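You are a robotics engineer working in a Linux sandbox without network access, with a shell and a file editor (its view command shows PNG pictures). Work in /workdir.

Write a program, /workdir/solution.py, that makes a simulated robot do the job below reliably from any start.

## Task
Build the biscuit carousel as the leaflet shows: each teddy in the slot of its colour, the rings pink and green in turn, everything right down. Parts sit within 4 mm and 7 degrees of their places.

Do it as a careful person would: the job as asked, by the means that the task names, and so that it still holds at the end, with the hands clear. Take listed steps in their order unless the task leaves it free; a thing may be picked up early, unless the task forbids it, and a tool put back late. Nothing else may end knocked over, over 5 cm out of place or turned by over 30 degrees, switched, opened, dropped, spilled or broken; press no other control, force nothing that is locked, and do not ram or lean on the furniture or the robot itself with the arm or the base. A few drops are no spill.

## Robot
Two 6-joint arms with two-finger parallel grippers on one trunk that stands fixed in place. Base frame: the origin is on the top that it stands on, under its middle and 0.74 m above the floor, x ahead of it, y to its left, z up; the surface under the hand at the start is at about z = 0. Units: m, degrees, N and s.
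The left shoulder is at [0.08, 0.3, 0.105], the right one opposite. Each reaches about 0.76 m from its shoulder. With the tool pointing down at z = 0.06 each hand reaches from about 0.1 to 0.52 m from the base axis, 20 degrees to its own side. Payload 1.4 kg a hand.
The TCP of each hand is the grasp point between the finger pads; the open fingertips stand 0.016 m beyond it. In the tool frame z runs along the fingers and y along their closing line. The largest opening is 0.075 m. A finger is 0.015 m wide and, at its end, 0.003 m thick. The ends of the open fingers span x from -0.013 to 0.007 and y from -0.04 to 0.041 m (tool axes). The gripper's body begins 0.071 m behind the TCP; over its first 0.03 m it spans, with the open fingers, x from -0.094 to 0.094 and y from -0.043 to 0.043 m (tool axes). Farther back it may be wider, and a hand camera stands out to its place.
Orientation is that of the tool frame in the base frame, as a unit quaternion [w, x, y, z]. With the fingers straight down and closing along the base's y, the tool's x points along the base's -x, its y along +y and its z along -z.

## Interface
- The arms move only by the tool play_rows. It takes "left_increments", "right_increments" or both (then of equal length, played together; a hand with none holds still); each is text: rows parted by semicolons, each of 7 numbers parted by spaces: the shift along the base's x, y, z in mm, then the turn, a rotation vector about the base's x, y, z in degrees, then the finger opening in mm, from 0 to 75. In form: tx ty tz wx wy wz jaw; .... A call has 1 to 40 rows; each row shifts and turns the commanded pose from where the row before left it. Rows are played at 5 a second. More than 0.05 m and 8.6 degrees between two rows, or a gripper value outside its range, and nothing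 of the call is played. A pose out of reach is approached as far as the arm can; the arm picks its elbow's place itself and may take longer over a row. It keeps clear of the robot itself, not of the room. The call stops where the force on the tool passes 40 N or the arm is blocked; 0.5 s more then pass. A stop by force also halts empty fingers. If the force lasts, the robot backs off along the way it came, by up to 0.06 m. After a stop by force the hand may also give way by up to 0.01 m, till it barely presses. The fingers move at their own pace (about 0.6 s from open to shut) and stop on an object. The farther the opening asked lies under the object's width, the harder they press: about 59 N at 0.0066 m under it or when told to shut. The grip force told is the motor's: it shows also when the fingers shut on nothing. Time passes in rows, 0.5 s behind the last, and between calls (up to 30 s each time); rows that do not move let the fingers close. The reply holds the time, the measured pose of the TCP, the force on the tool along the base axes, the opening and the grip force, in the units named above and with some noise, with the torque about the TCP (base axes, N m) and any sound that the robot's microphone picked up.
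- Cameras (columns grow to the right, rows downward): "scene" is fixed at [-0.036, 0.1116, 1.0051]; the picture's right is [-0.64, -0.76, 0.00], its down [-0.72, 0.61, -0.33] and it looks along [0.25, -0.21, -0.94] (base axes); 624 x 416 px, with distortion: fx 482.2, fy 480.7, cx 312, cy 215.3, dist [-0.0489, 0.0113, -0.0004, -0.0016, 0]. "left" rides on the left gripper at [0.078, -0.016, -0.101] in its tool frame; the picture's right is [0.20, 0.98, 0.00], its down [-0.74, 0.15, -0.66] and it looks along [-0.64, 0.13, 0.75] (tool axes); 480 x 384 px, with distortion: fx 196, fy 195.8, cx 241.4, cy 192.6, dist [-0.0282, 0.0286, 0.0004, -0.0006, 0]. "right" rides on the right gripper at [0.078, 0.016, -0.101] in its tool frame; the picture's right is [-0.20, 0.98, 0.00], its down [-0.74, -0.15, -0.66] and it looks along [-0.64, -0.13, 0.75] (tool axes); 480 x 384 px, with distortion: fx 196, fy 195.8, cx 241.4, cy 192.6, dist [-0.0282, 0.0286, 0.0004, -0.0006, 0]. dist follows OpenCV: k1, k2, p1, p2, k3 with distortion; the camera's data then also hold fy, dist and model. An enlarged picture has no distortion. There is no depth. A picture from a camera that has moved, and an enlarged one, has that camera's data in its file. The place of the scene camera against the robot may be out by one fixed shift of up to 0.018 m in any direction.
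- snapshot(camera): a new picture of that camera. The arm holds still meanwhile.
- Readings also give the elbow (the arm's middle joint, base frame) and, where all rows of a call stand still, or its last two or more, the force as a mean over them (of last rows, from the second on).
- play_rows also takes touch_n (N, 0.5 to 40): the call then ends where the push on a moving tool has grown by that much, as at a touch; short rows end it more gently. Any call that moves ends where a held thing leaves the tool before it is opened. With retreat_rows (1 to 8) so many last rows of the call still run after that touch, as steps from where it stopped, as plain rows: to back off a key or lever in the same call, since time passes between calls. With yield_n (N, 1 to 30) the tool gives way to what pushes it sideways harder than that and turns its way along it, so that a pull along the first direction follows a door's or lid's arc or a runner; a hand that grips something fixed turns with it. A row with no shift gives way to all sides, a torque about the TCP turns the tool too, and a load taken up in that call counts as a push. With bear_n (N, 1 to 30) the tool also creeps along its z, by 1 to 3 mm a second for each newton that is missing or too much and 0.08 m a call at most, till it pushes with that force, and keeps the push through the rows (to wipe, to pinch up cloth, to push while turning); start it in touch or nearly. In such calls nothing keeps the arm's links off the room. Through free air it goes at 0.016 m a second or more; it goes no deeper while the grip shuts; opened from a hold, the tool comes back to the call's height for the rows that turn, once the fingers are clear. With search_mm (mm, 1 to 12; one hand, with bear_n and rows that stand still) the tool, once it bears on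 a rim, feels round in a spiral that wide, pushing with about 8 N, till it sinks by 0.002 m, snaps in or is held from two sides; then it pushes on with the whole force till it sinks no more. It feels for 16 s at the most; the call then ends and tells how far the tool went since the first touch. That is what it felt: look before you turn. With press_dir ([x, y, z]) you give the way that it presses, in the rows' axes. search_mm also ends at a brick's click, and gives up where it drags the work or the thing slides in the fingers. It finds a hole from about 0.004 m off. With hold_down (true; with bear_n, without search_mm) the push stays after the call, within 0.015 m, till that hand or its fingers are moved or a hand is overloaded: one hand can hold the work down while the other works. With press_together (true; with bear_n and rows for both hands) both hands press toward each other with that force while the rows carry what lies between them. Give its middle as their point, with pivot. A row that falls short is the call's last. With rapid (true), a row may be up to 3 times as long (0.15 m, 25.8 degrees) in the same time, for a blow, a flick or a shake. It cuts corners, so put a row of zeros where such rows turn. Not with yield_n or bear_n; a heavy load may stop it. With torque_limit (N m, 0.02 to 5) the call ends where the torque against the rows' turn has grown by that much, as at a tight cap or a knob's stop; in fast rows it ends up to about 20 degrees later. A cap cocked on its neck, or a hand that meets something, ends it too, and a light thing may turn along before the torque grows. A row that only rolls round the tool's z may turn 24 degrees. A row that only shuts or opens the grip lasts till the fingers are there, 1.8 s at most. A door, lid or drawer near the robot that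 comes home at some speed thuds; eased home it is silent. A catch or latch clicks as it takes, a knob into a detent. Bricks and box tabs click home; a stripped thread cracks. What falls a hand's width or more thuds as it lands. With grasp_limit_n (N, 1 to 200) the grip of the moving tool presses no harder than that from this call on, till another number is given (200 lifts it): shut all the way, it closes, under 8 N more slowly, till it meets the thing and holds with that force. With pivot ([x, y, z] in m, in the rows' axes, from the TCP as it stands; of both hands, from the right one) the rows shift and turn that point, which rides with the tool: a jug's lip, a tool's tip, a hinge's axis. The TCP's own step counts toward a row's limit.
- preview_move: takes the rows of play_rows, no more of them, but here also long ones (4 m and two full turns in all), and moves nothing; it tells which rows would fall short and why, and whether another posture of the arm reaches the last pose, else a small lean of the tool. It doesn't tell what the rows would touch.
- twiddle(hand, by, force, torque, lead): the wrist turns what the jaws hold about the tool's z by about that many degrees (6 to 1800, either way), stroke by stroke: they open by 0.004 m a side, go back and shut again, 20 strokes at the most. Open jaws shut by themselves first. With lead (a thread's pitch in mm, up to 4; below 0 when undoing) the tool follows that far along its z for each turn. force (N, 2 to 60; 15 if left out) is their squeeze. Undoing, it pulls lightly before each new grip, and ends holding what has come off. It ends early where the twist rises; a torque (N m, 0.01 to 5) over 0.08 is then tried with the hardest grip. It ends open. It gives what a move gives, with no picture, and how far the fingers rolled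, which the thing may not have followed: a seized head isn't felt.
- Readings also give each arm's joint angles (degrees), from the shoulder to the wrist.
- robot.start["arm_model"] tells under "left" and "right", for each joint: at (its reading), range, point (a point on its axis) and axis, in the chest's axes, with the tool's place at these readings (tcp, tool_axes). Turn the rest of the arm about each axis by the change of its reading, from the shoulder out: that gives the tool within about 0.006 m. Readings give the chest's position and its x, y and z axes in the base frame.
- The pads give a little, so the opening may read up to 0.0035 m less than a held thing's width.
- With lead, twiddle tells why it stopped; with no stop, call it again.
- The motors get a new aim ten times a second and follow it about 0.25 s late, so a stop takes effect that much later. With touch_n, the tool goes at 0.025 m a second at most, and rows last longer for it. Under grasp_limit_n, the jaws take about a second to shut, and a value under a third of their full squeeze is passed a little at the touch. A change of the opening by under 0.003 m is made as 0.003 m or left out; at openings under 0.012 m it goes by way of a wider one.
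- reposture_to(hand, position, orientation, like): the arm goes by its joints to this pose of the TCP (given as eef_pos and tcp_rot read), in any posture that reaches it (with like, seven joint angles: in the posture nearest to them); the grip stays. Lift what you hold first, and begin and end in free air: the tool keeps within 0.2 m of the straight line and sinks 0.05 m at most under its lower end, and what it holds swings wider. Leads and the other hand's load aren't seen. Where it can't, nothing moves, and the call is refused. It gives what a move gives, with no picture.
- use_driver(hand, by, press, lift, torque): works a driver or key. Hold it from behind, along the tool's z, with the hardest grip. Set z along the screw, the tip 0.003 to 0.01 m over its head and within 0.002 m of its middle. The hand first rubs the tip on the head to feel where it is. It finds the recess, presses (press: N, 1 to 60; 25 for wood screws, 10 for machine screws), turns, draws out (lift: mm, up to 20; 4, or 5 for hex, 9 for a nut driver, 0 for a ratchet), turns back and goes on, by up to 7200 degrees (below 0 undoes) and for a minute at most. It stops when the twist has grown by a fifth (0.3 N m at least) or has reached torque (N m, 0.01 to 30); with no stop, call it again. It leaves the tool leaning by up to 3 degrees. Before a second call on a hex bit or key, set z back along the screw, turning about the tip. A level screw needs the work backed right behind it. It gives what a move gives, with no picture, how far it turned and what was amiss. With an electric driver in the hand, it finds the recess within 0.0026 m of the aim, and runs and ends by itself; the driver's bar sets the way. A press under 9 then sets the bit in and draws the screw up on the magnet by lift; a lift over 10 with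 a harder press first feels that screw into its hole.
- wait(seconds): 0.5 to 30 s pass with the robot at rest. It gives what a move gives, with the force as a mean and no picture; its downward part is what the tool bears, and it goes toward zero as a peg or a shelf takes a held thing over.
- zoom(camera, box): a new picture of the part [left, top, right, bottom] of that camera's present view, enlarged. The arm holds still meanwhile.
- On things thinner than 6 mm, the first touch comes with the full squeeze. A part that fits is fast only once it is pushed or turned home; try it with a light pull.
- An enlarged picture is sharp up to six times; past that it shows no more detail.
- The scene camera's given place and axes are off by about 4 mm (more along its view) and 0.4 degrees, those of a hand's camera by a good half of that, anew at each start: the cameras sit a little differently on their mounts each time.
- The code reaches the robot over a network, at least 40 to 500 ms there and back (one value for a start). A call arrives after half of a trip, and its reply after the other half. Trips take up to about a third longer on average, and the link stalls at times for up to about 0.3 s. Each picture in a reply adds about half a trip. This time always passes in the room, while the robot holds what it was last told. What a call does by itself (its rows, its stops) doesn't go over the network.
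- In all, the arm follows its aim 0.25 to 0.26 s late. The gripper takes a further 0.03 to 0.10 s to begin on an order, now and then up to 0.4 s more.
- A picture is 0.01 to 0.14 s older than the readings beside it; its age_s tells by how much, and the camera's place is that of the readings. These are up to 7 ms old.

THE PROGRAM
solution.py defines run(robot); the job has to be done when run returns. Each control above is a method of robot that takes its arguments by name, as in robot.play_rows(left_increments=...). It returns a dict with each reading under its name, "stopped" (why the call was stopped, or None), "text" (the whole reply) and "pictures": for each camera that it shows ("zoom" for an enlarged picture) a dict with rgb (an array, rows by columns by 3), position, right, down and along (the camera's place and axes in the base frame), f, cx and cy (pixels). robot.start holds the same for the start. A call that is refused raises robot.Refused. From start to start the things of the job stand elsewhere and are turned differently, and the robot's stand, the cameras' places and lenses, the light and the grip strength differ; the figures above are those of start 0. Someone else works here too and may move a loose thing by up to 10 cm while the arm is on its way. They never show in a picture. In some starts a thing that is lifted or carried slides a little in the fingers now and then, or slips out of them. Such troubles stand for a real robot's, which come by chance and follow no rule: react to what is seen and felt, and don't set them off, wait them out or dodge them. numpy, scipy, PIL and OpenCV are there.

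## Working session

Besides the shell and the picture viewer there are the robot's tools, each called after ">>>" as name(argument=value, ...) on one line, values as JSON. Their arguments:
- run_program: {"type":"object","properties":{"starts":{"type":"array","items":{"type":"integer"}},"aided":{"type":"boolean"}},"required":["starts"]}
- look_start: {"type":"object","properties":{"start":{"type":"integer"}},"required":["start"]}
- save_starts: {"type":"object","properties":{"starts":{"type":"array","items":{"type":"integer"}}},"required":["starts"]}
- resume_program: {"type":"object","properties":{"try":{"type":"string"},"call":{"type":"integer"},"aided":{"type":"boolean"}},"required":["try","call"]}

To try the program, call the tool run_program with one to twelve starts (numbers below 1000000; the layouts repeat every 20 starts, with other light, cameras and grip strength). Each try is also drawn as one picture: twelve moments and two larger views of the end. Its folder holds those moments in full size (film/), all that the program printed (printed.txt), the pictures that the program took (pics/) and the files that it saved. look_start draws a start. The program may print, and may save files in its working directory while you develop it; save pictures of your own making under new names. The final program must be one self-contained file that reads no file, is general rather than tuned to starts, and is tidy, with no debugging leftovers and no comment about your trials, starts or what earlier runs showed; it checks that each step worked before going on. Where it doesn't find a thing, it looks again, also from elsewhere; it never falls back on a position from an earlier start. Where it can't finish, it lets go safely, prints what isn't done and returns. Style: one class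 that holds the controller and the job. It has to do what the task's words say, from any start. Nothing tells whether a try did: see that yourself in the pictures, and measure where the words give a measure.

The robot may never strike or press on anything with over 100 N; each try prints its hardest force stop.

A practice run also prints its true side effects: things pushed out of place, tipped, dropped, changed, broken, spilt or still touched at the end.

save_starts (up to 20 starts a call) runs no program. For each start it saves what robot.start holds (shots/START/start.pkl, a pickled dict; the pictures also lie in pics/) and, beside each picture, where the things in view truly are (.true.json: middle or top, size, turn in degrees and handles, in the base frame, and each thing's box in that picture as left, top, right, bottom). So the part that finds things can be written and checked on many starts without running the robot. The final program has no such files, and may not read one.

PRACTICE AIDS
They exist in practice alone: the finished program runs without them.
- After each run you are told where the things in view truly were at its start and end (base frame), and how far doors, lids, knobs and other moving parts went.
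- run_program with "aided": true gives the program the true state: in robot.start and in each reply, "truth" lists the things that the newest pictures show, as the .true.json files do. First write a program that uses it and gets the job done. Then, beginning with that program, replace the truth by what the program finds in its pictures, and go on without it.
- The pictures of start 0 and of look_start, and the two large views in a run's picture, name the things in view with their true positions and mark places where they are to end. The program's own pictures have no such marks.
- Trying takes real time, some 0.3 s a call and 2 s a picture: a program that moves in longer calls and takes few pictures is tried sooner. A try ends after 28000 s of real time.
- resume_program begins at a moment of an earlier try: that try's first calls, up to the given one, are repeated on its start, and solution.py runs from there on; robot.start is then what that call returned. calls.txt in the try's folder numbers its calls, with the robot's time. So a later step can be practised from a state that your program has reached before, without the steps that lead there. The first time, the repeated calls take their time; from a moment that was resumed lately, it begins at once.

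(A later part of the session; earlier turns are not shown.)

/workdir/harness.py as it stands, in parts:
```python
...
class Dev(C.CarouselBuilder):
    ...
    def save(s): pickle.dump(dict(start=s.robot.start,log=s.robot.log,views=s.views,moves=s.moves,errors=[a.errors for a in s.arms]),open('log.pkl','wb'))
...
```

>>> run_program(starts=[112,113,114,115,116,117,118,119,120,121,122,123])

```text
start 112: the program ran to its end; ended at 1899 s after 796 calls; force stops 1, the hardest at 44 N; side effects: none; picture: runs/049_start112/film.png
truly, at the start (base frame, m): carousel base middle [0.318, -0.112, 0.065], turned -91.0 degrees; carousel teddy middle [0.351, 0.125, 0.042], turned -90.0 degrees; striped sugar pole middle [0.416, 0.251, 0.067], turned -90.0 degrees; meringue middle [0.191, -0.278, 0.017], turned -88.0 degrees; carousel teddy middle [0.351, 0.245, 0.042], turned -90.0 degrees; striped sugar pole middle [0.416, 0.203, 0.067], turned -90.0 degrees; meringue middle [0.192, -0.327, 0.017], turned -88.0 degrees; carousel teddy middle [0.351, 0.065, 0.042], turned -90.0 degrees; striped sugar pole middle [0.416, 0.155, 0.067], turned -90.0 degrees; carousel teddy middle [0.351, 0.185, 0.042], turned -90.0 degrees; striped sugar pole middle [0.416, 0.107, 0.067], turned -90.0 degrees; meringue middle [0.195, -0.427, 0.017], turned -88.0 degrees; ring biscuit middle [0.24, 0.247, 0.016], turned 58.0 degrees; ring biscuit middle [0.281, 0.155, 0.016], turned -90.0 degrees; ring biscuit middle [0.281, 0.073, 0.016], turned -90.0 degrees; ring biscuit middle [0.154, 0.189, 0.008], turned 120.0 degrees
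truly, at the end (base frame, m): carousel base middle [0.316, -0.111, 0.065], turned -92.0 degrees; carousel teddy middle [0.259, -0.11, 0.047], turned -91.0 degrees; striped sugar pole middle [0.36, -0.071, 0.067], turned -134.0 degrees; meringue middle [0.274, -0.069, 0.129], turned -61.0 degrees; carousel teddy middle [0.314, -0.169, 0.047], turned -2.0 degrees; striped sugar pole middle [0.275, -0.068, 0.067], turned -142.0 degrees; meringue middle [0.356, -0.154, 0.129], turned -74.0 degrees; carousel teddy middle [0.375, -0.113, 0.047], turned -93.0 degrees; striped sugar pole middle [0.273, -0.152, 0.067], turned -114.0 degrees; meringue middle [0.359, -0.072, 0.129], turned -107.0 degrees; carousel teddy middle [0.318, -0.053, 0.047], turned -2.0 degrees; striped sugar pole middle [0.357, -0.155, 0.067], turned -91.0 degrees; meringue middle [0.159, -0.411, 0.017], turned -85.0 degrees; carousel roof middle [0.316, -0.111, 0.133], turned -2.0 degrees; heart topper middle [0.417, 0.058, 0.039], turned -90.0 degrees; lined tin middle [0.242, -0.327, 0.005], turned -85.0 degrees
Trying again: the pink ring is not where it was.
Trying again: no arm can bring a pale meringue to its seat.
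Trying again: the right arm cannot reach where it should go.
Trying again: the right arm cannot reach where it should go.
Trying again: the right arm cannot reach where it should go.
Trying again: the right arm did not get where it was sent.
Trying again: the right arm cannot reach where it should go.
Trying again: the right arm stopped: stopped in row 18 (right hand): the force on the tool passed its limit at 44 N (the readings are from after the stop); the commanded pose is now the measured one.
Trying again: the right arm cannot reach where it should go.
Trying again: the right arm did not get where it was sent.
Stopping: the pale meringue could not be put in place.
Not in place: pale meringue, pink heart.

start 113: the program ran to its end; ended at 1522 s after 732 calls; force stops 0; side effects: none; picture: runs/049_start113/film.png
truly, at the start (base frame, m): carousel base middle [0.313, -0.108, 0.065], turned -91.0 degrees; carousel teddy middle [0.351, 0.125, 0.042], turned -90.0 degrees; striped sugar pole middle [0.416, 0.251, 0.067], turned -90.0 degrees; meringue middle [0.206, -0.272, 0.017], turned -87.0 degrees; carousel teddy middle [0.351, 0.245, 0.042], turned -90.0 degrees; striped sugar pole middle [0.416, 0.203, 0.067], turned -90.0 degrees; meringue middle [0.208, -0.322, 0.017], turned -87.0 degrees; carousel teddy middle [0.351, 0.065, 0.042], turned -90.0 degrees; striped sugar pole middle [0.416, 0.155, 0.067], turned -90.0 degrees; carousel teddy middle [0.351, 0.185, 0.042], turned -90.0 degrees; striped sugar pole middle [0.416, 0.107, 0.067], turned -90.0 degrees; ring biscuit middle [0.263, 0.325, 0.008], turned -78.0 degrees; ring biscuit middle [0.281, 0.155, 0.016], turned -90.0 degrees; ring biscuit middle [0.293,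 0.039, 0.016], turned -113.0 degrees; ring biscuit middle [0.15, 0.225, 0.008], turned -117.0 degrees; ring biscuit middle [0.187, 0.084, 0.016], turned 66.0 degrees
truly, at the end (base frame, m): carousel base middle [0.312, -0.108, 0.065], turned -91.0 degrees; carousel teddy middle [0.254, -0.107, 0.047], turned -90.0 degrees; striped sugar pole middle [0.354, -0.066, 0.067], turned -137.0 degrees; meringue middle [0.268, -0.15, 0.129], turned -31.0 degrees; carousel teddy middle [0.311, -0.166, 0.047], turned -1.0 degrees; striped sugar pole middle [0.353, -0.15, 0.067], turned -134.0 degrees; meringue middle [0.269, -0.065, 0.129], turned -42.0 degrees; carousel teddy middle [0.37, -0.108, 0.047], turned -90.0 degrees; striped sugar pole middle [0.27, -0.065, 0.067], turned -131.0 degrees; meringue middle [0.352, -0.15, 0.129], turned -11.0 degrees; carousel teddy middle [0.313, -0.05, 0.047], turned -1.0 degrees; striped sugar pole middle [0.269, -0.15, 0.067], turned -105.0 degrees; meringue middle [0.353, -0.067, 0.129], turned 33.0 degrees; ring biscuit middle [0.312, -0.107, 0.1], turned -63.0 degrees; ring biscuit middle [0.312, -0.108, 0.052], turned -150.0 degrees; carousel roof middle [0.311, -0.107, 0.133], turned 0.0 degrees
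Trying again: the right arm stopped: out of reach.
The carousel is built.

start 114: the program ran to its end; ended at 1342 s after 786 calls; force stops 0; side effects: none; picture: runs/049_start114/film.png
truly, at the start (base frame, m): carousel base middle [0.35, -0.05, 0.065], turned -85.0 degrees; carousel teddy middle [0.401, 0.175, 0.042], turned -90.0 degrees; striped sugar pole middle [0.466, 0.301, 0.067], turned -90.0 degrees; meringue middle [0.266, -0.222, 0.017], turned -92.0 degrees; carousel teddy middle [0.401, 0.295, 0.042], turned -90.0 degrees; striped sugar pole middle [0.466, 0.253, 0.067], turned -90.0 degrees; meringue middle [0.264, -0.272, 0.017], turned -92.0 degrees; carousel teddy middle [0.401, 0.115, 0.042], turned -90.0 degrees; striped sugar pole middle [0.466, 0.205, 0.067], turned -90.0 degrees; meringue middle [0.262, -0.322, 0.017], turned -92.0 degrees; carousel teddy middle [0.401, 0.235, 0.042], turned -90.0 degrees; striped sugar pole middle [0.466, 0.157, 0.067], turned -90.0 degrees; meringue middle [0.26, -0.372, 0.017], turned -92.0 degrees; ring biscuit middle [0.283, 0.328, 0.016], turned 112.0 degrees; ring biscuit middle [0.331, 0.205, 0.016], turned -90.0 degrees; ring biscuit middle [0.331, 0.123, 0.016], turned -90.0 degrees
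truly, at the end (base frame, m): carousel base middle [0.348, -0.053, 0.065], turned -85.0 degrees; carousel teddy middle [0.291, -0.058, 0.047], turned -85.0 degrees; striped sugar pole middle [0.387, -0.007, 0.067], turned -125.0 degrees; meringue middle [0.387, -0.008, 0.129], turned -133.0 degrees; carousel teddy middle [0.352, -0.111, 0.047], turned -176.0 degrees; striped sugar pole middle [0.392, -0.091, 0.067], turned -139.0 degrees; meringue middle [0.307, -0.097, 0.129], turned 16.0 degrees; carousel teddy middle [0.406, -0.048, 0.047], turned -86.0 degrees; striped sugar pole middle [0.309, -0.098, 0.067], turned -116.0 degrees; meringue middle [0.302, -0.013, 0.129], turned -57.0 degrees; carousel teddy middle [0.344, 0.005, 0.047], turned -176.0 degrees; striped sugar pole middle [0.302, -0.014, 0.067], turned -117.0 degrees; meringue middle [0.39, -0.091, 0.129], turned -12.0 degrees; ring biscuit middle [0.348, -0.053, 0.1], turned 56.0 degrees; ring biscuit middle [0.349, -0.054, 0.052], turned -146.0 degrees; ring biscuit middle [0.347, -0.053, 0.068], turned -145.0 degrees
Trying again: the pink roof does not sit in its seat.
Trying again: the pink roof lies otherwise in the fingers than planned.
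The carousel is built.

start 115: the program ran to its end; ended at 1383 s after 766 calls; force stops 0; side effects: none; picture: runs/049_start115/film.png
truly, at the start (base frame, m): carousel base middle [0.385, -0.067, 0.065], turned -94.0 degrees; carousel teddy middle [0.401, 0.175, 0.042], turned -90.0 degrees; striped sugar pole middle [0.466, 0.301, 0.067], turned -90.0 degrees; meringue middle [0.254, -0.223, 0.017], turned -90.0 degrees; carousel teddy middle [0.401, 0.295, 0.042], turned -90.0 degrees; striped sugar pole middle [0.466, 0.253, 0.067], turned -90.0 degrees; meringue middle [0.254, -0.273, 0.017], turned -90.0 degrees; carousel teddy middle [0.401, 0.115, 0.042], turned -90.0 degrees; striped sugar pole middle [0.466, 0.205, 0.067], turned -90.0 degrees; meringue middle [0.254, -0.323, 0.017], turned -90.0 degrees; carousel teddy middle [0.401, 0.235, 0.042], turned -90.0 degrees; striped sugar pole middle [0.466, 0.157, 0.067], turned -90.0 degrees; ring biscuit middle [0.291, 0.367, 0.008], turned -36.0 degrees; ring biscuit middle [0.331, 0.205, 0.016], turned -90.0 degrees; ring biscuit middle [0.331, 0.123, 0.016], turned -90.0 degrees; ring biscuit middle [0.131, 0.147, 0.008], turned 180.0 degrees
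truly, at the end (base frame, m): carousel base middle [0.384, -0.066, 0.065], turned -94.0 degrees; carousel teddy middle [0.327, -0.062, 0.047], turned -94.0 degrees; striped sugar pole middle [0.43, -0.026, 0.067], turned -132.0 degrees; meringue middle [0.43, -0.026, 0.129], turned -138.0 degrees; carousel teddy middle [0.38, -0.124, 0.047], turned -4.0 degrees; striped sugar pole middle [0.339, -0.105, 0.067], turned 99.0 degrees; meringue middle [0.345, -0.021, 0.129], turned -63.0 degrees; carousel teddy middle [0.443, -0.07, 0.047], turned -94.0 degrees; striped sugar pole middle [0.424, -0.111, 0.067], turned -143.0 degrees; meringue middle [0.34, -0.106, 0.129], turned -34.0 degrees; carousel teddy middle [0.388, -0.008, 0.047], turned -4.0 degrees; striped sugar pole middle [0.345, -0.021, 0.067], turned -126.0 degrees; meringue middle [0.424, -0.11, 0.129], turned -96.0 degrees; ring biscuit middle [0.386, -0.066, 0.1], turned -175.0 degrees; ring biscuit middle [0.385, -0.066, 0.084], turned -139.0 degrees; ring biscuit middle [0.385, -0.066, 0.036], turned -141.0 degrees
Trying again: the left arm stopped: stopped in row 14 (left hand): the held thing left the tool; the commanded pose is now the measured one.
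Trying again: the pale meringue is not where it was.
The carousel is built.

start 116: the program ran to its end; ended at 1170 s after 735 calls; force stops 0; side effects: none; picture: runs/049_start116/film.png
truly, at the start (base frame, m): carousel base middle [0.325, -0.01, 0.065], turned -95.0 degrees; carousel teddy middle [0.351, 0.225, 0.042], turned -90.0 degrees; striped sugar pole middle [0.416, 0.351, 0.067], turned -90.0 degrees; meringue middle [0.228, -0.175, 0.017], turned -90.0 degrees; carousel teddy middle [0.351, 0.345, 0.042], turned -90.0 degrees; striped sugar pole middle [0.416, 0.303, 0.067], turned -90.0 degrees; meringue middle [0.228, -0.225, 0.017], turned -90.0 degrees; carousel teddy middle [0.351, 0.165, 0.042], turned -90.0 degrees; striped sugar pole middle [0.416, 0.255, 0.067], turned -90.0 degrees; meringue middle [0.228, -0.275, 0.017], turned -90.0 degrees; carousel teddy middle [0.351, 0.285, 0.042], turned -90.0 degrees; striped sugar pole middle [0.416, 0.207, 0.067], turned -90.0 degrees; meringue middle [0.228, -0.325, 0.017], turned -90.0 degrees; ring biscuit middle [0.241, 0.366, 0.016], turned 135.0 degrees; ring biscuit middle [0.281, 0.255, 0.016], turned -90.0 degrees; ring biscuit middle [0.281, 0.173, 0.016], turned -90.0 degrees
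truly, at the end (base frame, m): carousel base middle [0.324, -0.01, 0.065], turned -95.0 degrees; carousel teddy middle [0.266, -0.005, 0.047], turned -94.0 degrees; striped sugar pole middle [0.284, 0.035, 0.067], turned -145.0 degrees; meringue middle [0.368, 0.027, 0.129], turned -140.0 degrees; carousel teddy middle [0.318, -0.068, 0.047], turned 174.0 degrees; striped sugar pole middle [0.277, -0.049, 0.067], turned -137.0 degrees; meringue middle [0.359, -0.057, 0.129], turned -65.0 degrees; carousel teddy middle [0.381, -0.014, 0.047], turned -94.0 degrees; striped sugar pole middle [0.369, 0.028, 0.067], turned -142.0 degrees; meringue middle [0.283, 0.034, 0.129], turned -80.0 degrees; carousel teddy middle [0.329, 0.048, 0.047], turned -5.0 degrees; striped sugar pole middle [0.361, -0.056, 0.067], turned -120.0 degrees; meringue middle [0.276, -0.049, 0.129], turned -112.0 degrees; carousel roof middle [0.323, -0.011, 0.133], turned -95.0 degrees; heart topper middle [0.322, -0.01, 0.172], turned -97.0 degrees; lined tin middle [0.316, -0.25, 0.005], turned -90.0 degrees
Trying again: the left arm stopped: out of reach.
Trying again: the left arm stopped: out of reach.
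Trying again: the left hand cannot get clear.
Trying again: the left arm stopped: out of reach.
Trying again: the left hand cannot get clear.
Trying again: the left hand cannot get clear.
The carousel is built.

start 117: the program ran to its end; ended at 1477 s after 812 calls; force stops 0; side effects: none; picture: runs/049_start117/film.png
truly, at the start (base frame, m): carousel base middle [0.372, -0.251, 0.065], turned -88.0 degrees; carousel teddy middle [0.401, -0.025, 0.042], turned -90.0 degrees; striped sugar pole middle [0.466, 0.101, 0.067], turned -90.0 degrees; meringue middle [0.278, -0.425, 0.017], turned -90.0 degrees; carousel teddy middle [0.401, 0.095, 0.042], turned -90.0 degrees; striped sugar pole middle [0.466, 0.053, 0.067], turned -90.0 degrees; meringue middle [0.278, -0.475, 0.017], turned -90.0 degrees; carousel teddy middle [0.401, -0.085, 0.042], turned -90.0 degrees; striped sugar pole middle [0.466, 0.005, 0.067], turned -90.0 degrees; meringue middle [0.278, -0.525, 0.017], turned -90.0 degrees; carousel teddy middle [0.401, 0.035, 0.042], turned -90.0 degrees; striped sugar pole middle [0.466, -0.043, 0.067], turned -90.0 degrees; meringue middle [0.278, -0.575, 0.017], turned -90.0 degrees; ring biscuit middle [0.308, 0.134, 0.015], turned -60.0 degrees; ring biscuit middle [0.331, 0.005, 0.016], turned -90.0 degrees; ring biscuit middle [0.337, -0.107, 0.016], turned 93.0 degrees
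truly, at the end (base frame, m): carousel base middle [0.371, -0.251, 0.065], turned -88.0 degrees; carousel teddy middle [0.313, -0.253, 0.047], turned -87.0 degrees; striped sugar pole middle [0.331, -0.296, 0.067], turned -140.0 degrees; meringue middle [0.328, -0.21, 0.129], turned -81.0 degrees; carousel teddy middle [0.374, -0.309, 0.047], turned -175.0 degrees; striped sugar pole middle [0.412, -0.207, 0.067], turned -100.0 degrees; meringue middle [0.331, -0.295, 0.129], turned 4.0 degrees; carousel teddy middle [0.429, -0.249, 0.047], turned -89.0 degrees; striped sugar pole middle [0.415, -0.291, 0.067], turned -159.0 degrees; meringue middle [0.413, -0.207, 0.129], turned 1.0 degrees; striped sugar pole middle [0.327, -0.211, 0.067], turned -108.0 degrees; meringue middle [0.416, -0.292, 0.129], turned -27.0 degrees; ring biscuit middle [0.371, -0.251, 0.084], turned -76.0 degrees; ring biscuit middle [0.371, -0.252, 0.068], turned 81.0 degrees; carousel roof middle [0.372, -0.251, 0.133], turned -88.0 degrees; heart topper middle [0.371, -0.252, 0.172], turned -86.0 degrees
Trying again: the right arm stopped: stopped in row 17 (right hand): the held thing left the tool; the commanded pose is now the measured one.
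The carousel is built.

start 118: the program ran to its end; ended at 1116 s after 697 calls; force stops 0; side effects: none; picture: runs/049_start118/film.png
truly, at the start (base frame, m): carousel base middle [0.338, -0.058, 0.065], turned -85.0 degrees; carousel teddy middle [0.4, 0.176, 0.042], turned -88.0 degrees; striped sugar pole middle [0.46, 0.304, 0.067], turned -88.0 degrees; meringue middle [0.278, -0.225, 0.017], turned -90.0 degrees; carousel teddy middle [0.395, 0.295, 0.042], turned -88.0 degrees; striped sugar pole middle [0.462, 0.256, 0.067], turned -88.0 degrees; meringue middle [0.278, -0.275, 0.017], turned -90.0 degrees; carousel teddy middle [0.402, 0.116, 0.042], turned -88.0 degrees; striped sugar pole middle [0.464, 0.208, 0.067], turned -88.0 degrees; meringue middle [0.278, -0.325, 0.017], turned -90.0 degrees; carousel teddy middle [0.398, 0.235, 0.042], turned -88.0 degrees; striped sugar pole middle [0.466, 0.16, 0.067], turned -88.0 degrees; meringue middle [0.278, -0.375, 0.017], turned -90.0 degrees; ring biscuit middle [0.28, 0.369, 0.008], turned 81.0 degrees; ring biscuit middle [0.329, 0.203, 0.016], turned -88.0 degrees; ring biscuit middle [0.288, 0.104, 0.016], turned -131.0 degrees
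truly, at the end (base frame, m): carousel base middle [0.337, -0.058, 0.065], turned -85.0 degrees; carousel teddy middle [0.278, -0.064, 0.047], turned -85.0 degrees; striped sugar pole middle [0.382, -0.097, 0.067], turned -135.0 degrees; meringue middle [0.373, -0.014, 0.129], turned -145.0 degrees; carousel teddy middle [0.342, -0.116, 0.047], turned -174.0 degrees; striped sugar pole middle [0.298, -0.105, 0.067], turned -130.0 degrees; meringue middle [0.297, -0.105, 0.129], turned 7.0 degrees; carousel teddy middle [0.394, -0.053, 0.047], turned -84.0 degrees; striped sugar pole middle [0.375, -0.013, 0.067], turned -111.0 degrees; meringue middle [0.289, -0.021, 0.129], turned -69.0 degrees; carousel teddy middle [0.332, -0.001, 0.047], turned 4.0 degrees; striped sugar pole middle [0.29, -0.02, 0.067], turned -129.0 degrees; meringue middle [0.38, -0.098, 0.129], turned -30.0 degrees; ring biscuit middle [0.336, -0.058, 0.1], turned 13.0 degrees; ring biscuit middle [0.337, -0.059, 0.052], turned -142.0 degrees; carousel roof middle [0.336, -0.059, 0.133], turned -85.0 degrees
The carousel is built.

start 119: the program ran to its end; ended at 1179 s after 710 calls; force stops 0; side effects: none; picture: runs/049_start119/film.png
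truly, at the start (base frame, m): carousel base middle [0.356, -0.257, 0.065], turned -86.0 degrees; carousel teddy middle [0.401, -0.025, 0.042], turned -90.0 degrees; striped sugar pole middle [0.466, 0.101, 0.067], turned -90.0 degrees; meringue middle [0.278, -0.425, 0.017], turned -90.0 degrees; carousel teddy middle [0.401, 0.095, 0.042], turned -90.0 degrees; striped sugar pole middle [0.466, 0.053, 0.067], turned -90.0 degrees; meringue middle [0.278, -0.475, 0.017], turned -90.0 degrees; carousel teddy middle [0.401, -0.085, 0.042], turned -90.0 degrees; striped sugar pole middle [0.466, 0.005, 0.067], turned -90.0 degrees; meringue middle [0.278, -0.525, 0.017], turned -90.0 degrees; carousel teddy middle [0.401, 0.035, 0.042], turned -90.0 degrees; striped sugar pole middle [0.466, -0.043, 0.067], turned -90.0 degrees; meringue middle [0.278, -0.575, 0.017], turned -90.0 degrees; ring biscuit middle [0.314, 0.116, 0.016], turned 12.0 degrees; ring biscuit middle [0.331, 0.005, 0.016], turned -90.0 degrees; ring biscuit middle [0.298, -0.107, 0.016], turned -161.0 degrees
truly, at the end (base frame, m): carousel base middle [0.354, -0.256, 0.065], turned -86.0 degrees; carousel teddy middle [0.296, -0.26, 0.047], turned -86.0 degrees; striped sugar pole middle [0.309, -0.217, 0.067], turned -111.0 degrees; meringue middle [0.309, -0.217, 0.129], turned -59.0 degrees; carousel teddy middle [0.358, -0.314, 0.047], turned -175.0 degrees; striped sugar pole middle [0.314, -0.302, 0.067], turned -136.0 degrees; meringue middle [0.315, -0.302, 0.129], turned -12.0 degrees; carousel teddy middle [0.412, -0.253, 0.047], turned -87.0 degrees; striped sugar pole middle [0.394, -0.211, 0.067], turned -93.0 degrees; meringue middle [0.393, -0.212, 0.129], turned 3.0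 degrees; meringue middle [0.399, -0.295, 0.129], turned -28.0 degrees; ring biscuit middle [0.353, -0.257, 0.036], turned -90.0 degrees; carousel roof middle [0.354, -0.256, 0.133], turned -86.0 degrees; heart topper middle [0.354, -0.255, 0.172], turned -86.0 degrees; lined tin middle [0.366, -0.5, 0.005], turned -90.0 degrees; carousel leaflet middle [0.612, -0.248, 0.133], turned -89.0 degrees
The carousel is built.

start 120: the program ran to its end; ended at 1540 s after 804 calls; force stops 0; side effects: none; picture: runs/049_start120/film.png
truly, at the start (base frame, m): carousel base middle [0.342, -0.109, 0.065], turned -89.0 degrees; carousel teddy middle [0.351, 0.125, 0.042], turned -90.0 degrees; striped sugar pole middle [0.419, 0.248, 0.067], turned -90.0 degrees; meringue middle [0.22, -0.274, 0.017], turned -89.0 degrees; carousel teddy middle [0.351, 0.245, 0.042], turned -90.0 degrees; striped sugar pole middle [0.416, 0.203, 0.067], turned -90.0 degrees; meringue middle [0.221, -0.324, 0.017], turned -89.0 degrees; carousel teddy middle [0.351, 0.065, 0.042], turned -90.0 degrees; striped sugar pole middle [0.416, 0.155, 0.067], turned -90.0 degrees; carousel teddy middle [0.351, 0.185, 0.042], turned -90.0 degrees; striped sugar pole middle [0.416, 0.107, 0.067], turned -90.0 degrees; ring biscuit middle [0.239, 0.288, 0.014], turned -178.0 degrees; ring biscuit middle [0.281, 0.155, 0.016], turned -90.0 degrees; ring biscuit middle [0.279, 0.061, 0.016], turned 14.0 degrees; ring biscuit middle [0.069, 0.151, 0.008], turned -159.0 degrees; ring biscuit middle [0.156, -0.043, 0.008], turned 44.0 degrees
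truly, at the end (base frame, m): carousel base middle [0.341, -0.11, 0.065], turned -89.0 degrees; carousel teddy middle [0.283, -0.111, 0.047], turned -89.0 degrees; striped sugar pole middle [0.299, -0.153, 0.067], turned -121.0 degrees; meringue middle [0.296, -0.068, 0.129], turned -14.0 degrees; carousel teddy middle [0.342, -0.168, 0.047], turned 1.0 degrees; striped sugar pole middle [0.383, -0.067, 0.067], turned -115.0 degrees; meringue middle [0.298, -0.154, 0.129], turned -31.0 degrees; striped sugar pole middle [0.297, -0.069, 0.067], turned -122.0 degrees; meringue middle [0.382, -0.068, 0.129], turned 48.0 degrees; carousel teddy middle [0.34, -0.054, 0.047], turned 1.0 degrees; striped sugar pole middle [0.384, -0.152, 0.067], turned -89.0 degrees; meringue middle [0.384, -0.153, 0.129], turned -12.0 degrees; carousel roof middle [0.34, -0.11, 0.133], turned -89.0 degrees; heart topper middle [0.338, -0.11, 0.172], turned -91.0 degrees; lined tin middle [0.31, -0.347, 0.005], turned -89.0 degrees; peg board middle [0.312, 0.155, 0.012], turned -89.0 degrees
Trying again: the pale meringue is not where it was.
The carousel is built.

start 121: the program ran to its end; ended at 1259 s after 744 calls; force stops 0; side effects: none; picture: runs/049_start121/film.png
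truly, at the start (base frame, m): carousel base middle [0.368, -0.104, 0.065], turned -92.0 degrees; carousel teddy middle [0.401, 0.125, 0.042], turned -90.0 degrees; striped sugar pole middle [0.466, 0.251, 0.067], turned -90.0 degrees; meringue middle [0.268, -0.263, 0.017], turned -94.0 degrees; carousel teddy middle [0.401, 0.245, 0.042], turned -90.0 degrees; striped sugar pole middle [0.466, 0.203, 0.067], turned -90.0 degrees; meringue middle [0.264, -0.313, 0.017], turned -94.0 degrees; carousel teddy middle [0.401, 0.065, 0.042], turned -90.0 degrees; striped sugar pole middle [0.466, 0.155, 0.067], turned -90.0 degrees; meringue middle [0.26, -0.363, 0.017], turned -94.0 degrees; carousel teddy middle [0.401, 0.185, 0.042], turned -90.0 degrees; striped sugar pole middle [0.466, 0.107, 0.067], turned -90.0 degrees; ring biscuit middle [0.295, 0.272, 0.016], turned 142.0 degrees; ring biscuit middle [0.331, 0.155, 0.016], turned -90.0 degrees; ring biscuit middle [0.331, 0.073, 0.016], turned -90.0 degrees; ring biscuit middle [0.174, 0.253, 0.008], turned 7.0 degrees
truly, at the end (base frame, m): carousel base middle [0.367, -0.104, 0.065], turned -92.0 degrees; carousel teddy middle [0.309, -0.103, 0.047], turned -92.0 degrees; striped sugar pole middle [0.41, -0.063, 0.067], turned -127.0 degrees; meringue middle [0.325, -0.061, 0.129], turned 174.0 degrees; carousel teddy middle [0.365, -0.162, 0.047], turned -2.0 degrees; striped sugar pole middle [0.325, -0.06, 0.067], turned -122.0 degrees; meringue middle [0.321, -0.144, 0.129], turned -66.0 degrees; carousel teddy middle [0.424, -0.106, 0.047], turned -93.0 degrees; striped sugar pole middle [0.322, -0.145, 0.067], turned -111.0 degrees; meringue middle [0.406, -0.145, 0.129], turned -171.0 degrees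; carousel teddy middle [0.368, -0.046, 0.047], turned -2.0 degrees; striped sugar pole middle [0.407, -0.147, 0.067], turned -92.0 degrees; meringue middle [0.409, -0.062, 0.129], turned 39.0 degrees; ring biscuit middle [0.366, -0.103, 0.1], turned 172.0 degrees; ring biscuit middle [0.368, -0.104, 0.052], turned -136.0 degrees; carousel roof middle [0.366, -0.103, 0.133], turned -91.0 degrees
The carousel is built.

start 122: the program ran to its end; ended at 1108 s after 697 calls; force stops 0; side effects: none; picture: runs/049_start122/film.png
truly, at the start (base frame, m): carousel base middle [0.352, -0.26, 0.065], turned -92.0 degrees; carousel teddy middle [0.401, -0.034, 0.042], turned -91.0 degrees; striped sugar pole middle [0.468, 0.091, 0.067], turned -91.0 degrees; meringue middle [0.243, -0.431, 0.017], turned -89.0 degrees; carousel teddy middle [0.403, 0.086, 0.042], turned -91.0 degrees; striped sugar pole middle [0.467, 0.043, 0.067], turned -91.0 degrees; meringue middle [0.244, -0.481, 0.017], turned -89.0 degrees; carousel teddy middle [0.401, -0.094, 0.042], turned -91.0 degrees; striped sugar pole middle [0.467, -0.005, 0.067], turned -91.0 degrees; meringue middle [0.245, -0.531, 0.017], turned -89.0 degrees; carousel teddy middle [0.402, 0.026, 0.042], turned -91.0 degrees; striped sugar pole middle [0.466, -0.053, 0.067], turned -91.0 degrees; meringue middle [0.246, -0.581, 0.017], turned -89.0 degrees; ring biscuit middle [0.342, 0.089, 0.016], turned -10.0 degrees; ring biscuit middle [0.332, -0.003, 0.016], turned -91.0 degrees; ring biscuit middle [0.311, -0.104, 0.016], turned -86.0 degrees
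truly, at the end (base frame, m): carousel base middle [0.271, -0.252, 0.065], turned -91.0 degrees; striped sugar pole middle [0.229, -0.209, 0.067], turned -145.0 degrees; meringue middle [0.227, -0.293, 0.129], turned -62.0 degrees; carousel teddy middle [0.269, -0.309, 0.047], turned -2.0 degrees; striped sugar pole middle [0.227, -0.293, 0.067], turned -156.0 degrees; meringue middle [0.228, -0.208, 0.129], turned -17.0 degrees; carousel teddy middle [0.329, -0.253, 0.047], turned -92.0 degrees; meringue middle [0.311, -0.295, 0.129], turned -31.0 degrees; striped sugar pole middle [0.314, -0.21, 0.067], turned -92.0 degrees; meringue middle [0.312, -0.21, 0.129], turned -1.0 degrees; ring biscuit middle [0.27, -0.252, 0.1], turned 4.0 degrees; carousel roof middle [0.271, -0.251, 0.133], turned -1.0 degrees; heart topper middle [0.271, -0.251, 0.172], turned -89.0 degrees; lined tin middle [0.333, -0.504, 0.005], turned -89.0 degrees; carousel leaflet middle [0.615, -0.237, 0.133], turned -90.0 degrees
Trying again: the right hand cannot get clear.
Trying again: the right hand cannot get clear.
Trying again: the right hand cannot get clear.
Trying again: the right hand cannot get clear.
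The carousel is built.

start 123: the program ran to its end; ended at 1133 s after 688 calls; force stops 0; side effects: none; picture: runs/049_start123/film.png
truly, at the start (base frame, m): carousel base middle [0.301, -0.105, 0.065], turned -84.0 degrees; carousel teddy middle [0.348, 0.131, 0.042], turned -89.0 degrees; striped sugar pole middle [0.412, 0.257, 0.067], turned -89.0 degrees; meringue middle [0.22, -0.271, 0.017], turned -90.0 degrees; carousel teddy middle [0.347, 0.251, 0.042], turned -89.0 degrees; striped sugar pole middle [0.412, 0.209, 0.067], turned -89.0 degrees; carousel teddy middle [0.348, 0.071, 0.042], turned -89.0 degrees; striped sugar pole middle [0.412, 0.161, 0.067], turned -89.0 degrees; meringue middle [0.22, -0.371, 0.017], turned -90.0 degrees; carousel teddy middle [0.347, 0.191, 0.042], turned -89.0 degrees; striped sugar pole middle [0.413, 0.113, 0.067], turned -89.0 degrees; meringue middle [0.22, -0.421, 0.017], turned -90.0 degrees; ring biscuit middle [0.291, 0.27, 0.016], turned -26.0 degrees; ring biscuit middle [0.277, 0.16, 0.016], turned -89.0 degrees; ring biscuit middle [0.261, 0.045, 0.016], turned -7.0 degrees; ring biscuit middle [0.188, 0.207, 0.016], turned -46.0 degrees
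truly, at the end (base frame, m): carousel base middle [0.3, -0.105, 0.065], turned -84.0 degrees; carousel teddy middle [0.243, -0.111, 0.047], turned -84.0 degrees; striped sugar pole middle [0.347, -0.143, 0.067], turned -141.0 degrees; meringue middle [0.263, -0.151, 0.129], turned -144.0 degrees; carousel teddy middle [0.306, -0.162, 0.047], turned -173.0 degrees; striped sugar pole middle [0.338, -0.058, 0.067], turned -130.0 degrees; meringue middle [0.253, -0.067, 0.129], turned -10.0 degrees; carousel teddy middle [0.358, -0.099, 0.047], turned -84.0 degrees; striped sugar pole middle [0.262, -0.152, 0.067], turned -119.0 degrees; meringue middle [0.338, -0.059, 0.129], turned 36.0 degrees; carousel teddy middle [0.294, -0.047, 0.047], turned 6.0 degrees; striped sugar pole middle [0.254, -0.068, 0.067], turned -116.0 degrees; meringue middle [0.347, -0.143, 0.129], turned -9.0 degrees; ring biscuit middle [0.3, -0.104, 0.1], turned -79.0 degrees; carousel roof middle [0.301, -0.104, 0.133], turned -84.0 degrees; heart topper middle [0.301, -0.105, 0.172], turned -83.0 degrees
The carousel is built.
```

```bash
cd /workdir; cmp solution.py carousel.py && cmp solution.py runs/049_start123/solution.py && echo same
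python3 - <<'E'
import numpy as np
# end truth as reported by the run: base (x,y,yaw), then teddies, poles, meringues, roof, heart
D={113:((312,-108,-91),[(254,-107),(311,-166),(370,-108),(313,-50)],[(354,-66),(353,-150),(270,-65),(269,-150)],[(268,-150),(269,-65),(352,-150),(353,-67)],[(311,-107)]),
114:((348,-53,-85),[(291,-58),(352,-111),(406,-48),(344,5)],[(387,-7),(392,-91),(309,-98),(302,-14)],[(387,-8),(307,-97),(302,-13),(390,-91)],[(349,-54),(347,-53)]),
115:((384,-66,-94),[(327,-62),(380,-124),(443,-70),(388,-8)],[(430,-26),(339,-105),(424,-111),(345,-21)],[(430,-26),(345,-21),(340,-106),(424,-110)],[(386,-66)]),
116:((324,-10,-95),[(266,-5),(318,-68),(381,-14),(329,48)],[(284,35),(277,-49),(369,28),(361,-56)],[(368,27),(359,-57),(283,34),(276,-49)],[(323,-11),(322,-10)]),
117:((371,-251,-88),[(313,-253),(374,-309),(429,-249)],[(331,-296),(412,-207),(415,-291),(327,-211)],[(328,-210),(331,-295),(413,-207),(416,-292)],[(372,-251),(371,-252)]),
118:((337,-58,-85),[(278,-64),(342,-116),(394,-53),(332,-1)],[(382,-97),(298,-105),(375,-13),(290,-20)],[(373,-14),(297,-105),(289,-21),(380,-98)],[(336,-59)]),
119:((354,-256,-86),[(296,-260),(358,-314),(412,-253)],[(309,-217),(314,-302),(394,-211)],[(309,-217),(315,-302),(393,-212),(399,-295)],[(353,-257),(354,-255)]),
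120:((341,-110,-89),[(283,-111),(342,-168),(340,-54)],[(299,-153),(383,-67),(297,-69),(384,-152)],[(296,-68),(298,-154),(382,-68),(384,-153)],[(340,-110),(338,-110)]),
121:((367,-104,-92),[(309,-103),(365,-162),(424,-106),(368,-46)],[(410,-63),(325,-60),(322,-145),(407,-147)],[(325,-61),(321,-144),(406,-145),(409,-62)],[(366,-103)]),
122:((271,-252,-91),[(269,-309),(329,-253)],[(229,-209),(227,-293),(314,-210)],[(227,-293),(228,-208),(311,-295),(312,-210)],[(271,-251)]),
123:((300,-105,-84),[(243,-111),(306,-162),(358,-99),(294,-47)],[(347,-143),(338,-58),(262,-152),(254,-68)],[(263,-151),(253,-67),(338,-59),(347,-143)],[(301,-104),(301,-105)])}
for s,((x,y,w),*G) in D.items():
    out=[]
    for P,(r,a0) in zip(G,((58,0),(60,45),(60,45),(0,0))):
        a=np.radians(w+a0+90*np.arange(4)); N=np.c_[x+r*np.cos(a),y+r*np.sin(a)]
        out.append(max(np.linalg.norm(N-p,axis=1).min() for p in P))
    print(s,'worst mm: teddy %.1f pole %.1f meringue %.1f centre parts %.1f'%tuple(out))
from PIL import Image
import glob
W=Image.new('RGB',(1600,1200))
for k,s in enumerate(range(112,124)):
    i=Image.open(sorted(glob.glob(f'runs/049_start{s}/film/*.png'))[-1]); print(i.size,end=' ')
    W.paste(i.crop((170,30,500,360)).resize((400,400),Image.LANCZOS),(400*(k%4),400*(k//4)))
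W.save('v/m.png')
E
```

```text
same
113 worst mm: teddy 1.0 pole 1.3 meringue 2.3 centre parts 1.4
114 worst mm: teddy 1.1 pole 2.0 meringue 4.0 centre parts 1.4
115 worst mm: teddy 1.1 pole 1.0 meringue 1.4 centre parts 2.0
116 worst mm: teddy 1.3 pole 1.7 meringue 3.7 centre parts 2.0
117 worst mm: teddy 1.0 pole 1.4 meringue 1.1 centre parts 1.0
118 worst mm: teddy 1.5 pole 1.2 meringue 3.3 centre parts 1.4
119 worst mm: teddy 1.1 pole 1.0 meringue 1.3 centre parts 1.4
120 worst mm: teddy 2.0 pole 1.1 meringue 1.9 centre parts 3.0
121 worst mm: teddy 1.0 pole 1.3 meringue 3.5 centre parts 1.4
122 worst mm: teddy 1.4 pole 1.1 meringue 2.2 centre parts 1.0
123 worst mm: teddy 0.7 pole 1.0 meringue 1.0 centre parts 1.4
(640, 400) (640, 400) (640, 400) (640, 400) (640, 400) (640, 400) (640, 400) (640, 400) (640, 400) (640, 400) (640, 400) (640, 400) 
```

View /workdir/runs/049_start112/film.png

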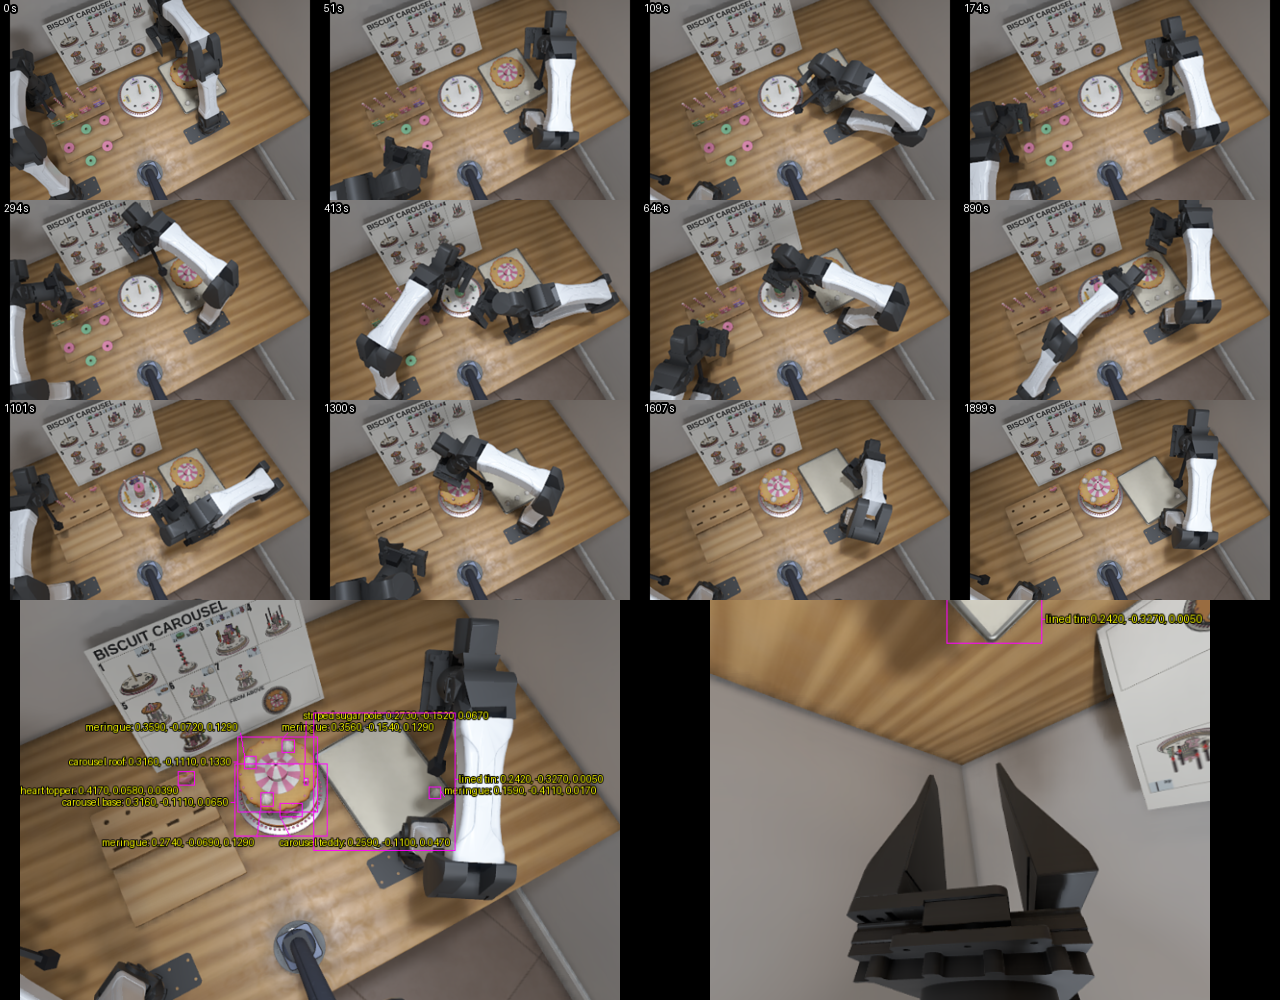

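```bash
cd /workdir; python3 - <<'E'
from PIL import Image, ImageDraw
import glob
W=Image.new('RGB',(1800,1440))
for k,s in enumerate(range(113,124)):
    f=sorted(glob.glob(f'runs/049_start{s}/pics/*.png'))
    for j,p in enumerate(f[-2:]):
        i=Image.open(p).convert('RGB').rotate(180).crop((80,0,400,384)).resize((300,360),Image.LANCZOS); ImageDraw.Draw(i).text((4,4),str(s),fill=(0,255,255))
        W.paste(i,(600*(k%3)+300*j,360*(k//3)))
W.save('v/m.png')
E
```

```text
(no output)
```

View /workdir/v/m.png

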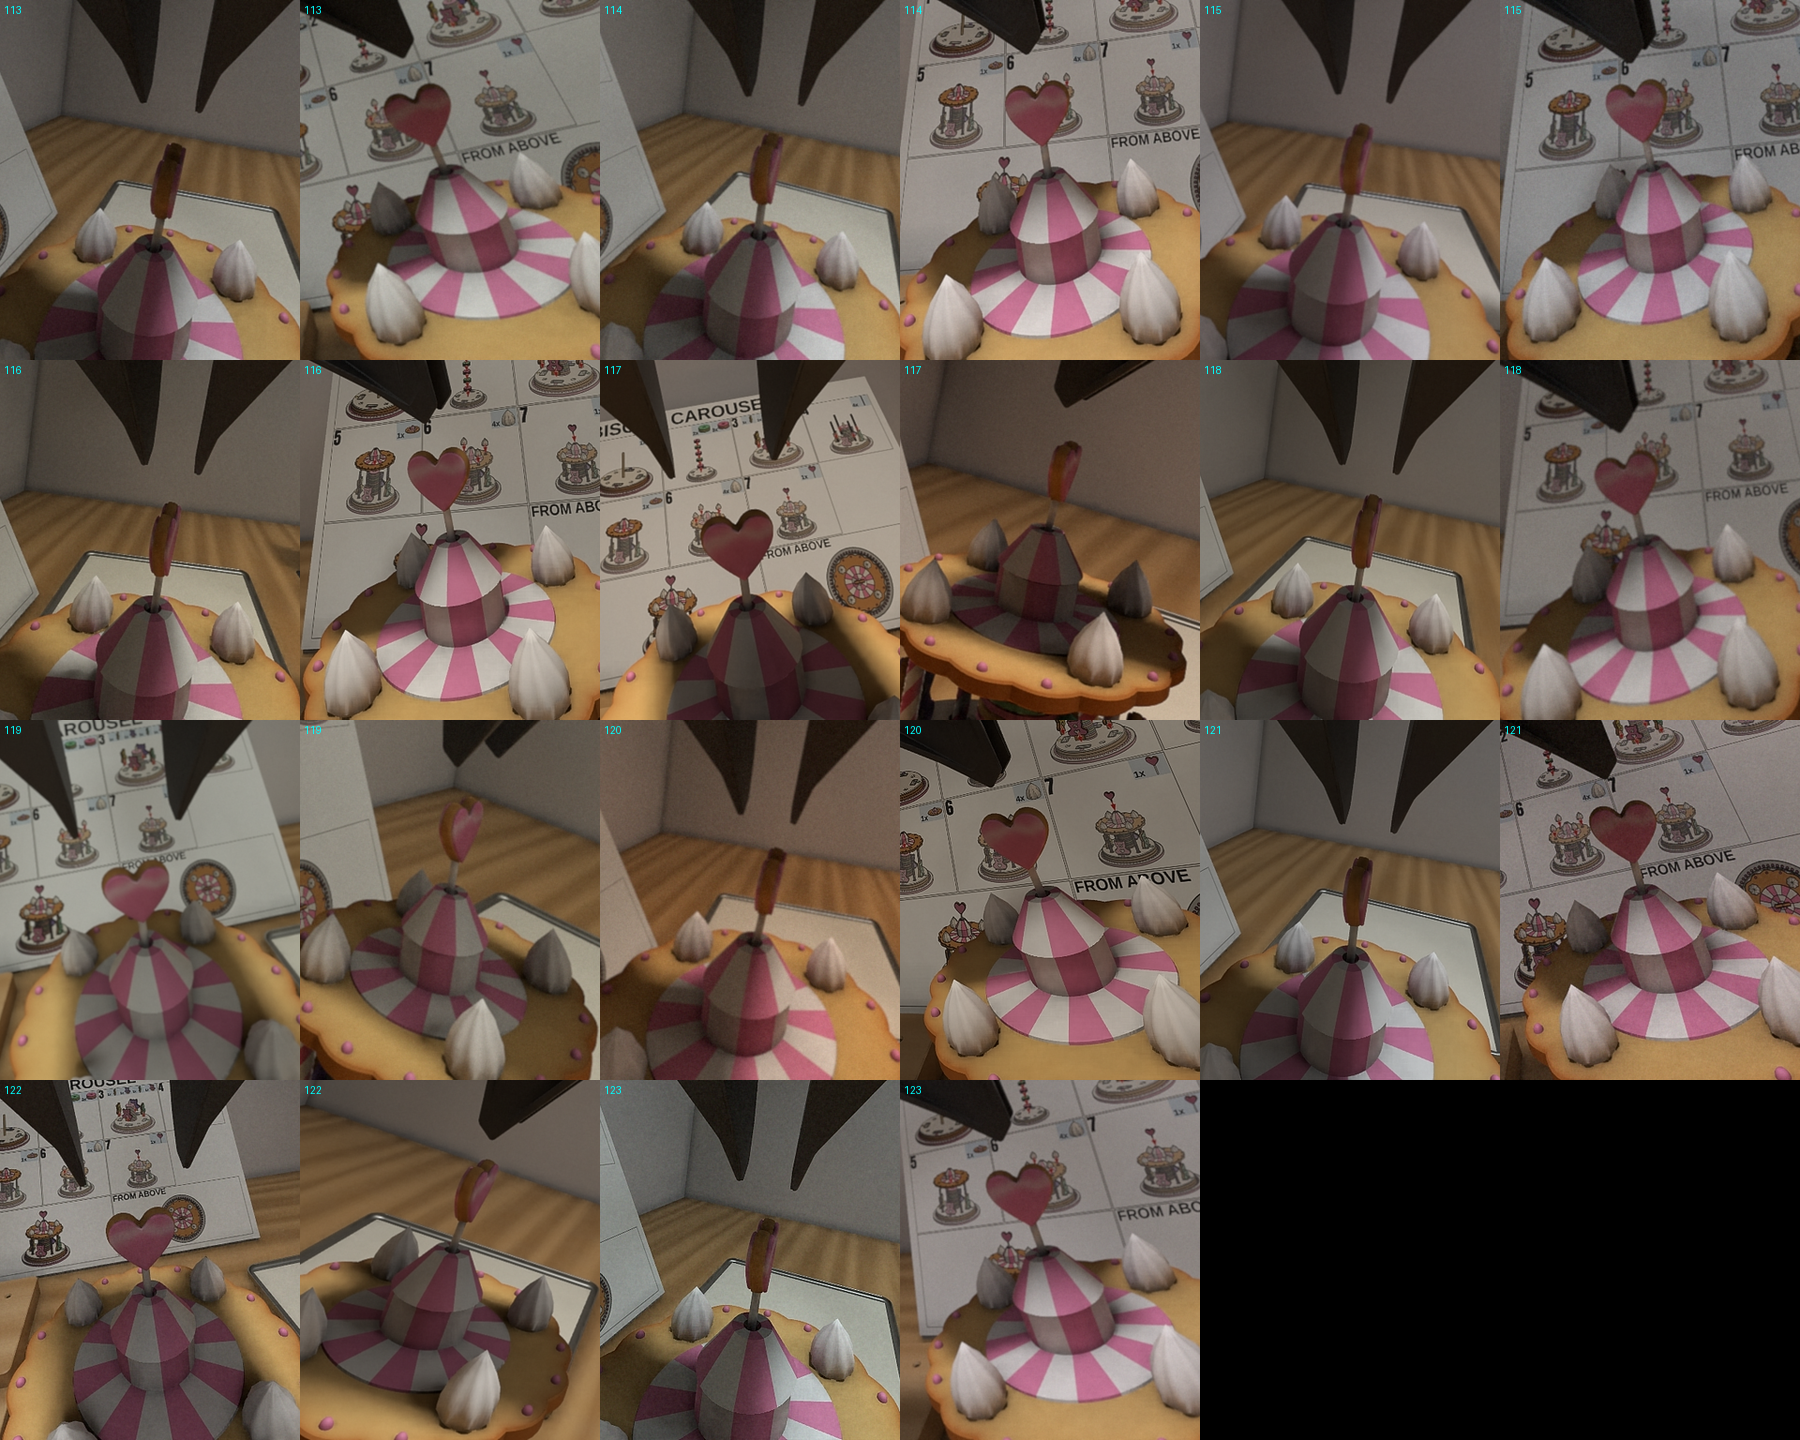

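```bash
cd /workdir; python3 - <<'E'
from PIL import Image, ImageDraw
import glob, cv2, numpy as np
W=Image.new('RGB',(1920,1152))
for k,s in enumerate(range(113,124)):
    f=sorted(glob.glob(f'runs/049_start{s}/pics/*.png')); best=[]
    for p in f[int(len(f)*.66):int(len(f)*.8)]:
        h=cv2.cvtColor(cv2.imread(p),cv2.COLOR_BGR2HSV); H,S,V=h[...,0],h[...,1],h[...,2]; ok=(S>50)&(V>35)
        best.append((np.sqrt((ok&(H>40)&(H<85)).sum()*1.0*(ok&(H>122)&(H<155)).sum()),p))
    i=Image.open(max(best)[1]).convert('RGB').rotate(180).resize((480,384)); i=i.point(lambda v:int(255*(v/255)**.75)); ImageDraw.Draw(i).text((4,4),str(s),fill=(0,255,255))
    W.paste(i,(480*(k%4),384*(k//4)))
W.save('v/m.png')
E
for s in 114 115 117; do echo $s; grep -i -m4 "thud\|sound\|left the" runs/049_start$s/calls.txt | cut -c1-160; done
```

```text
114
115
117
```

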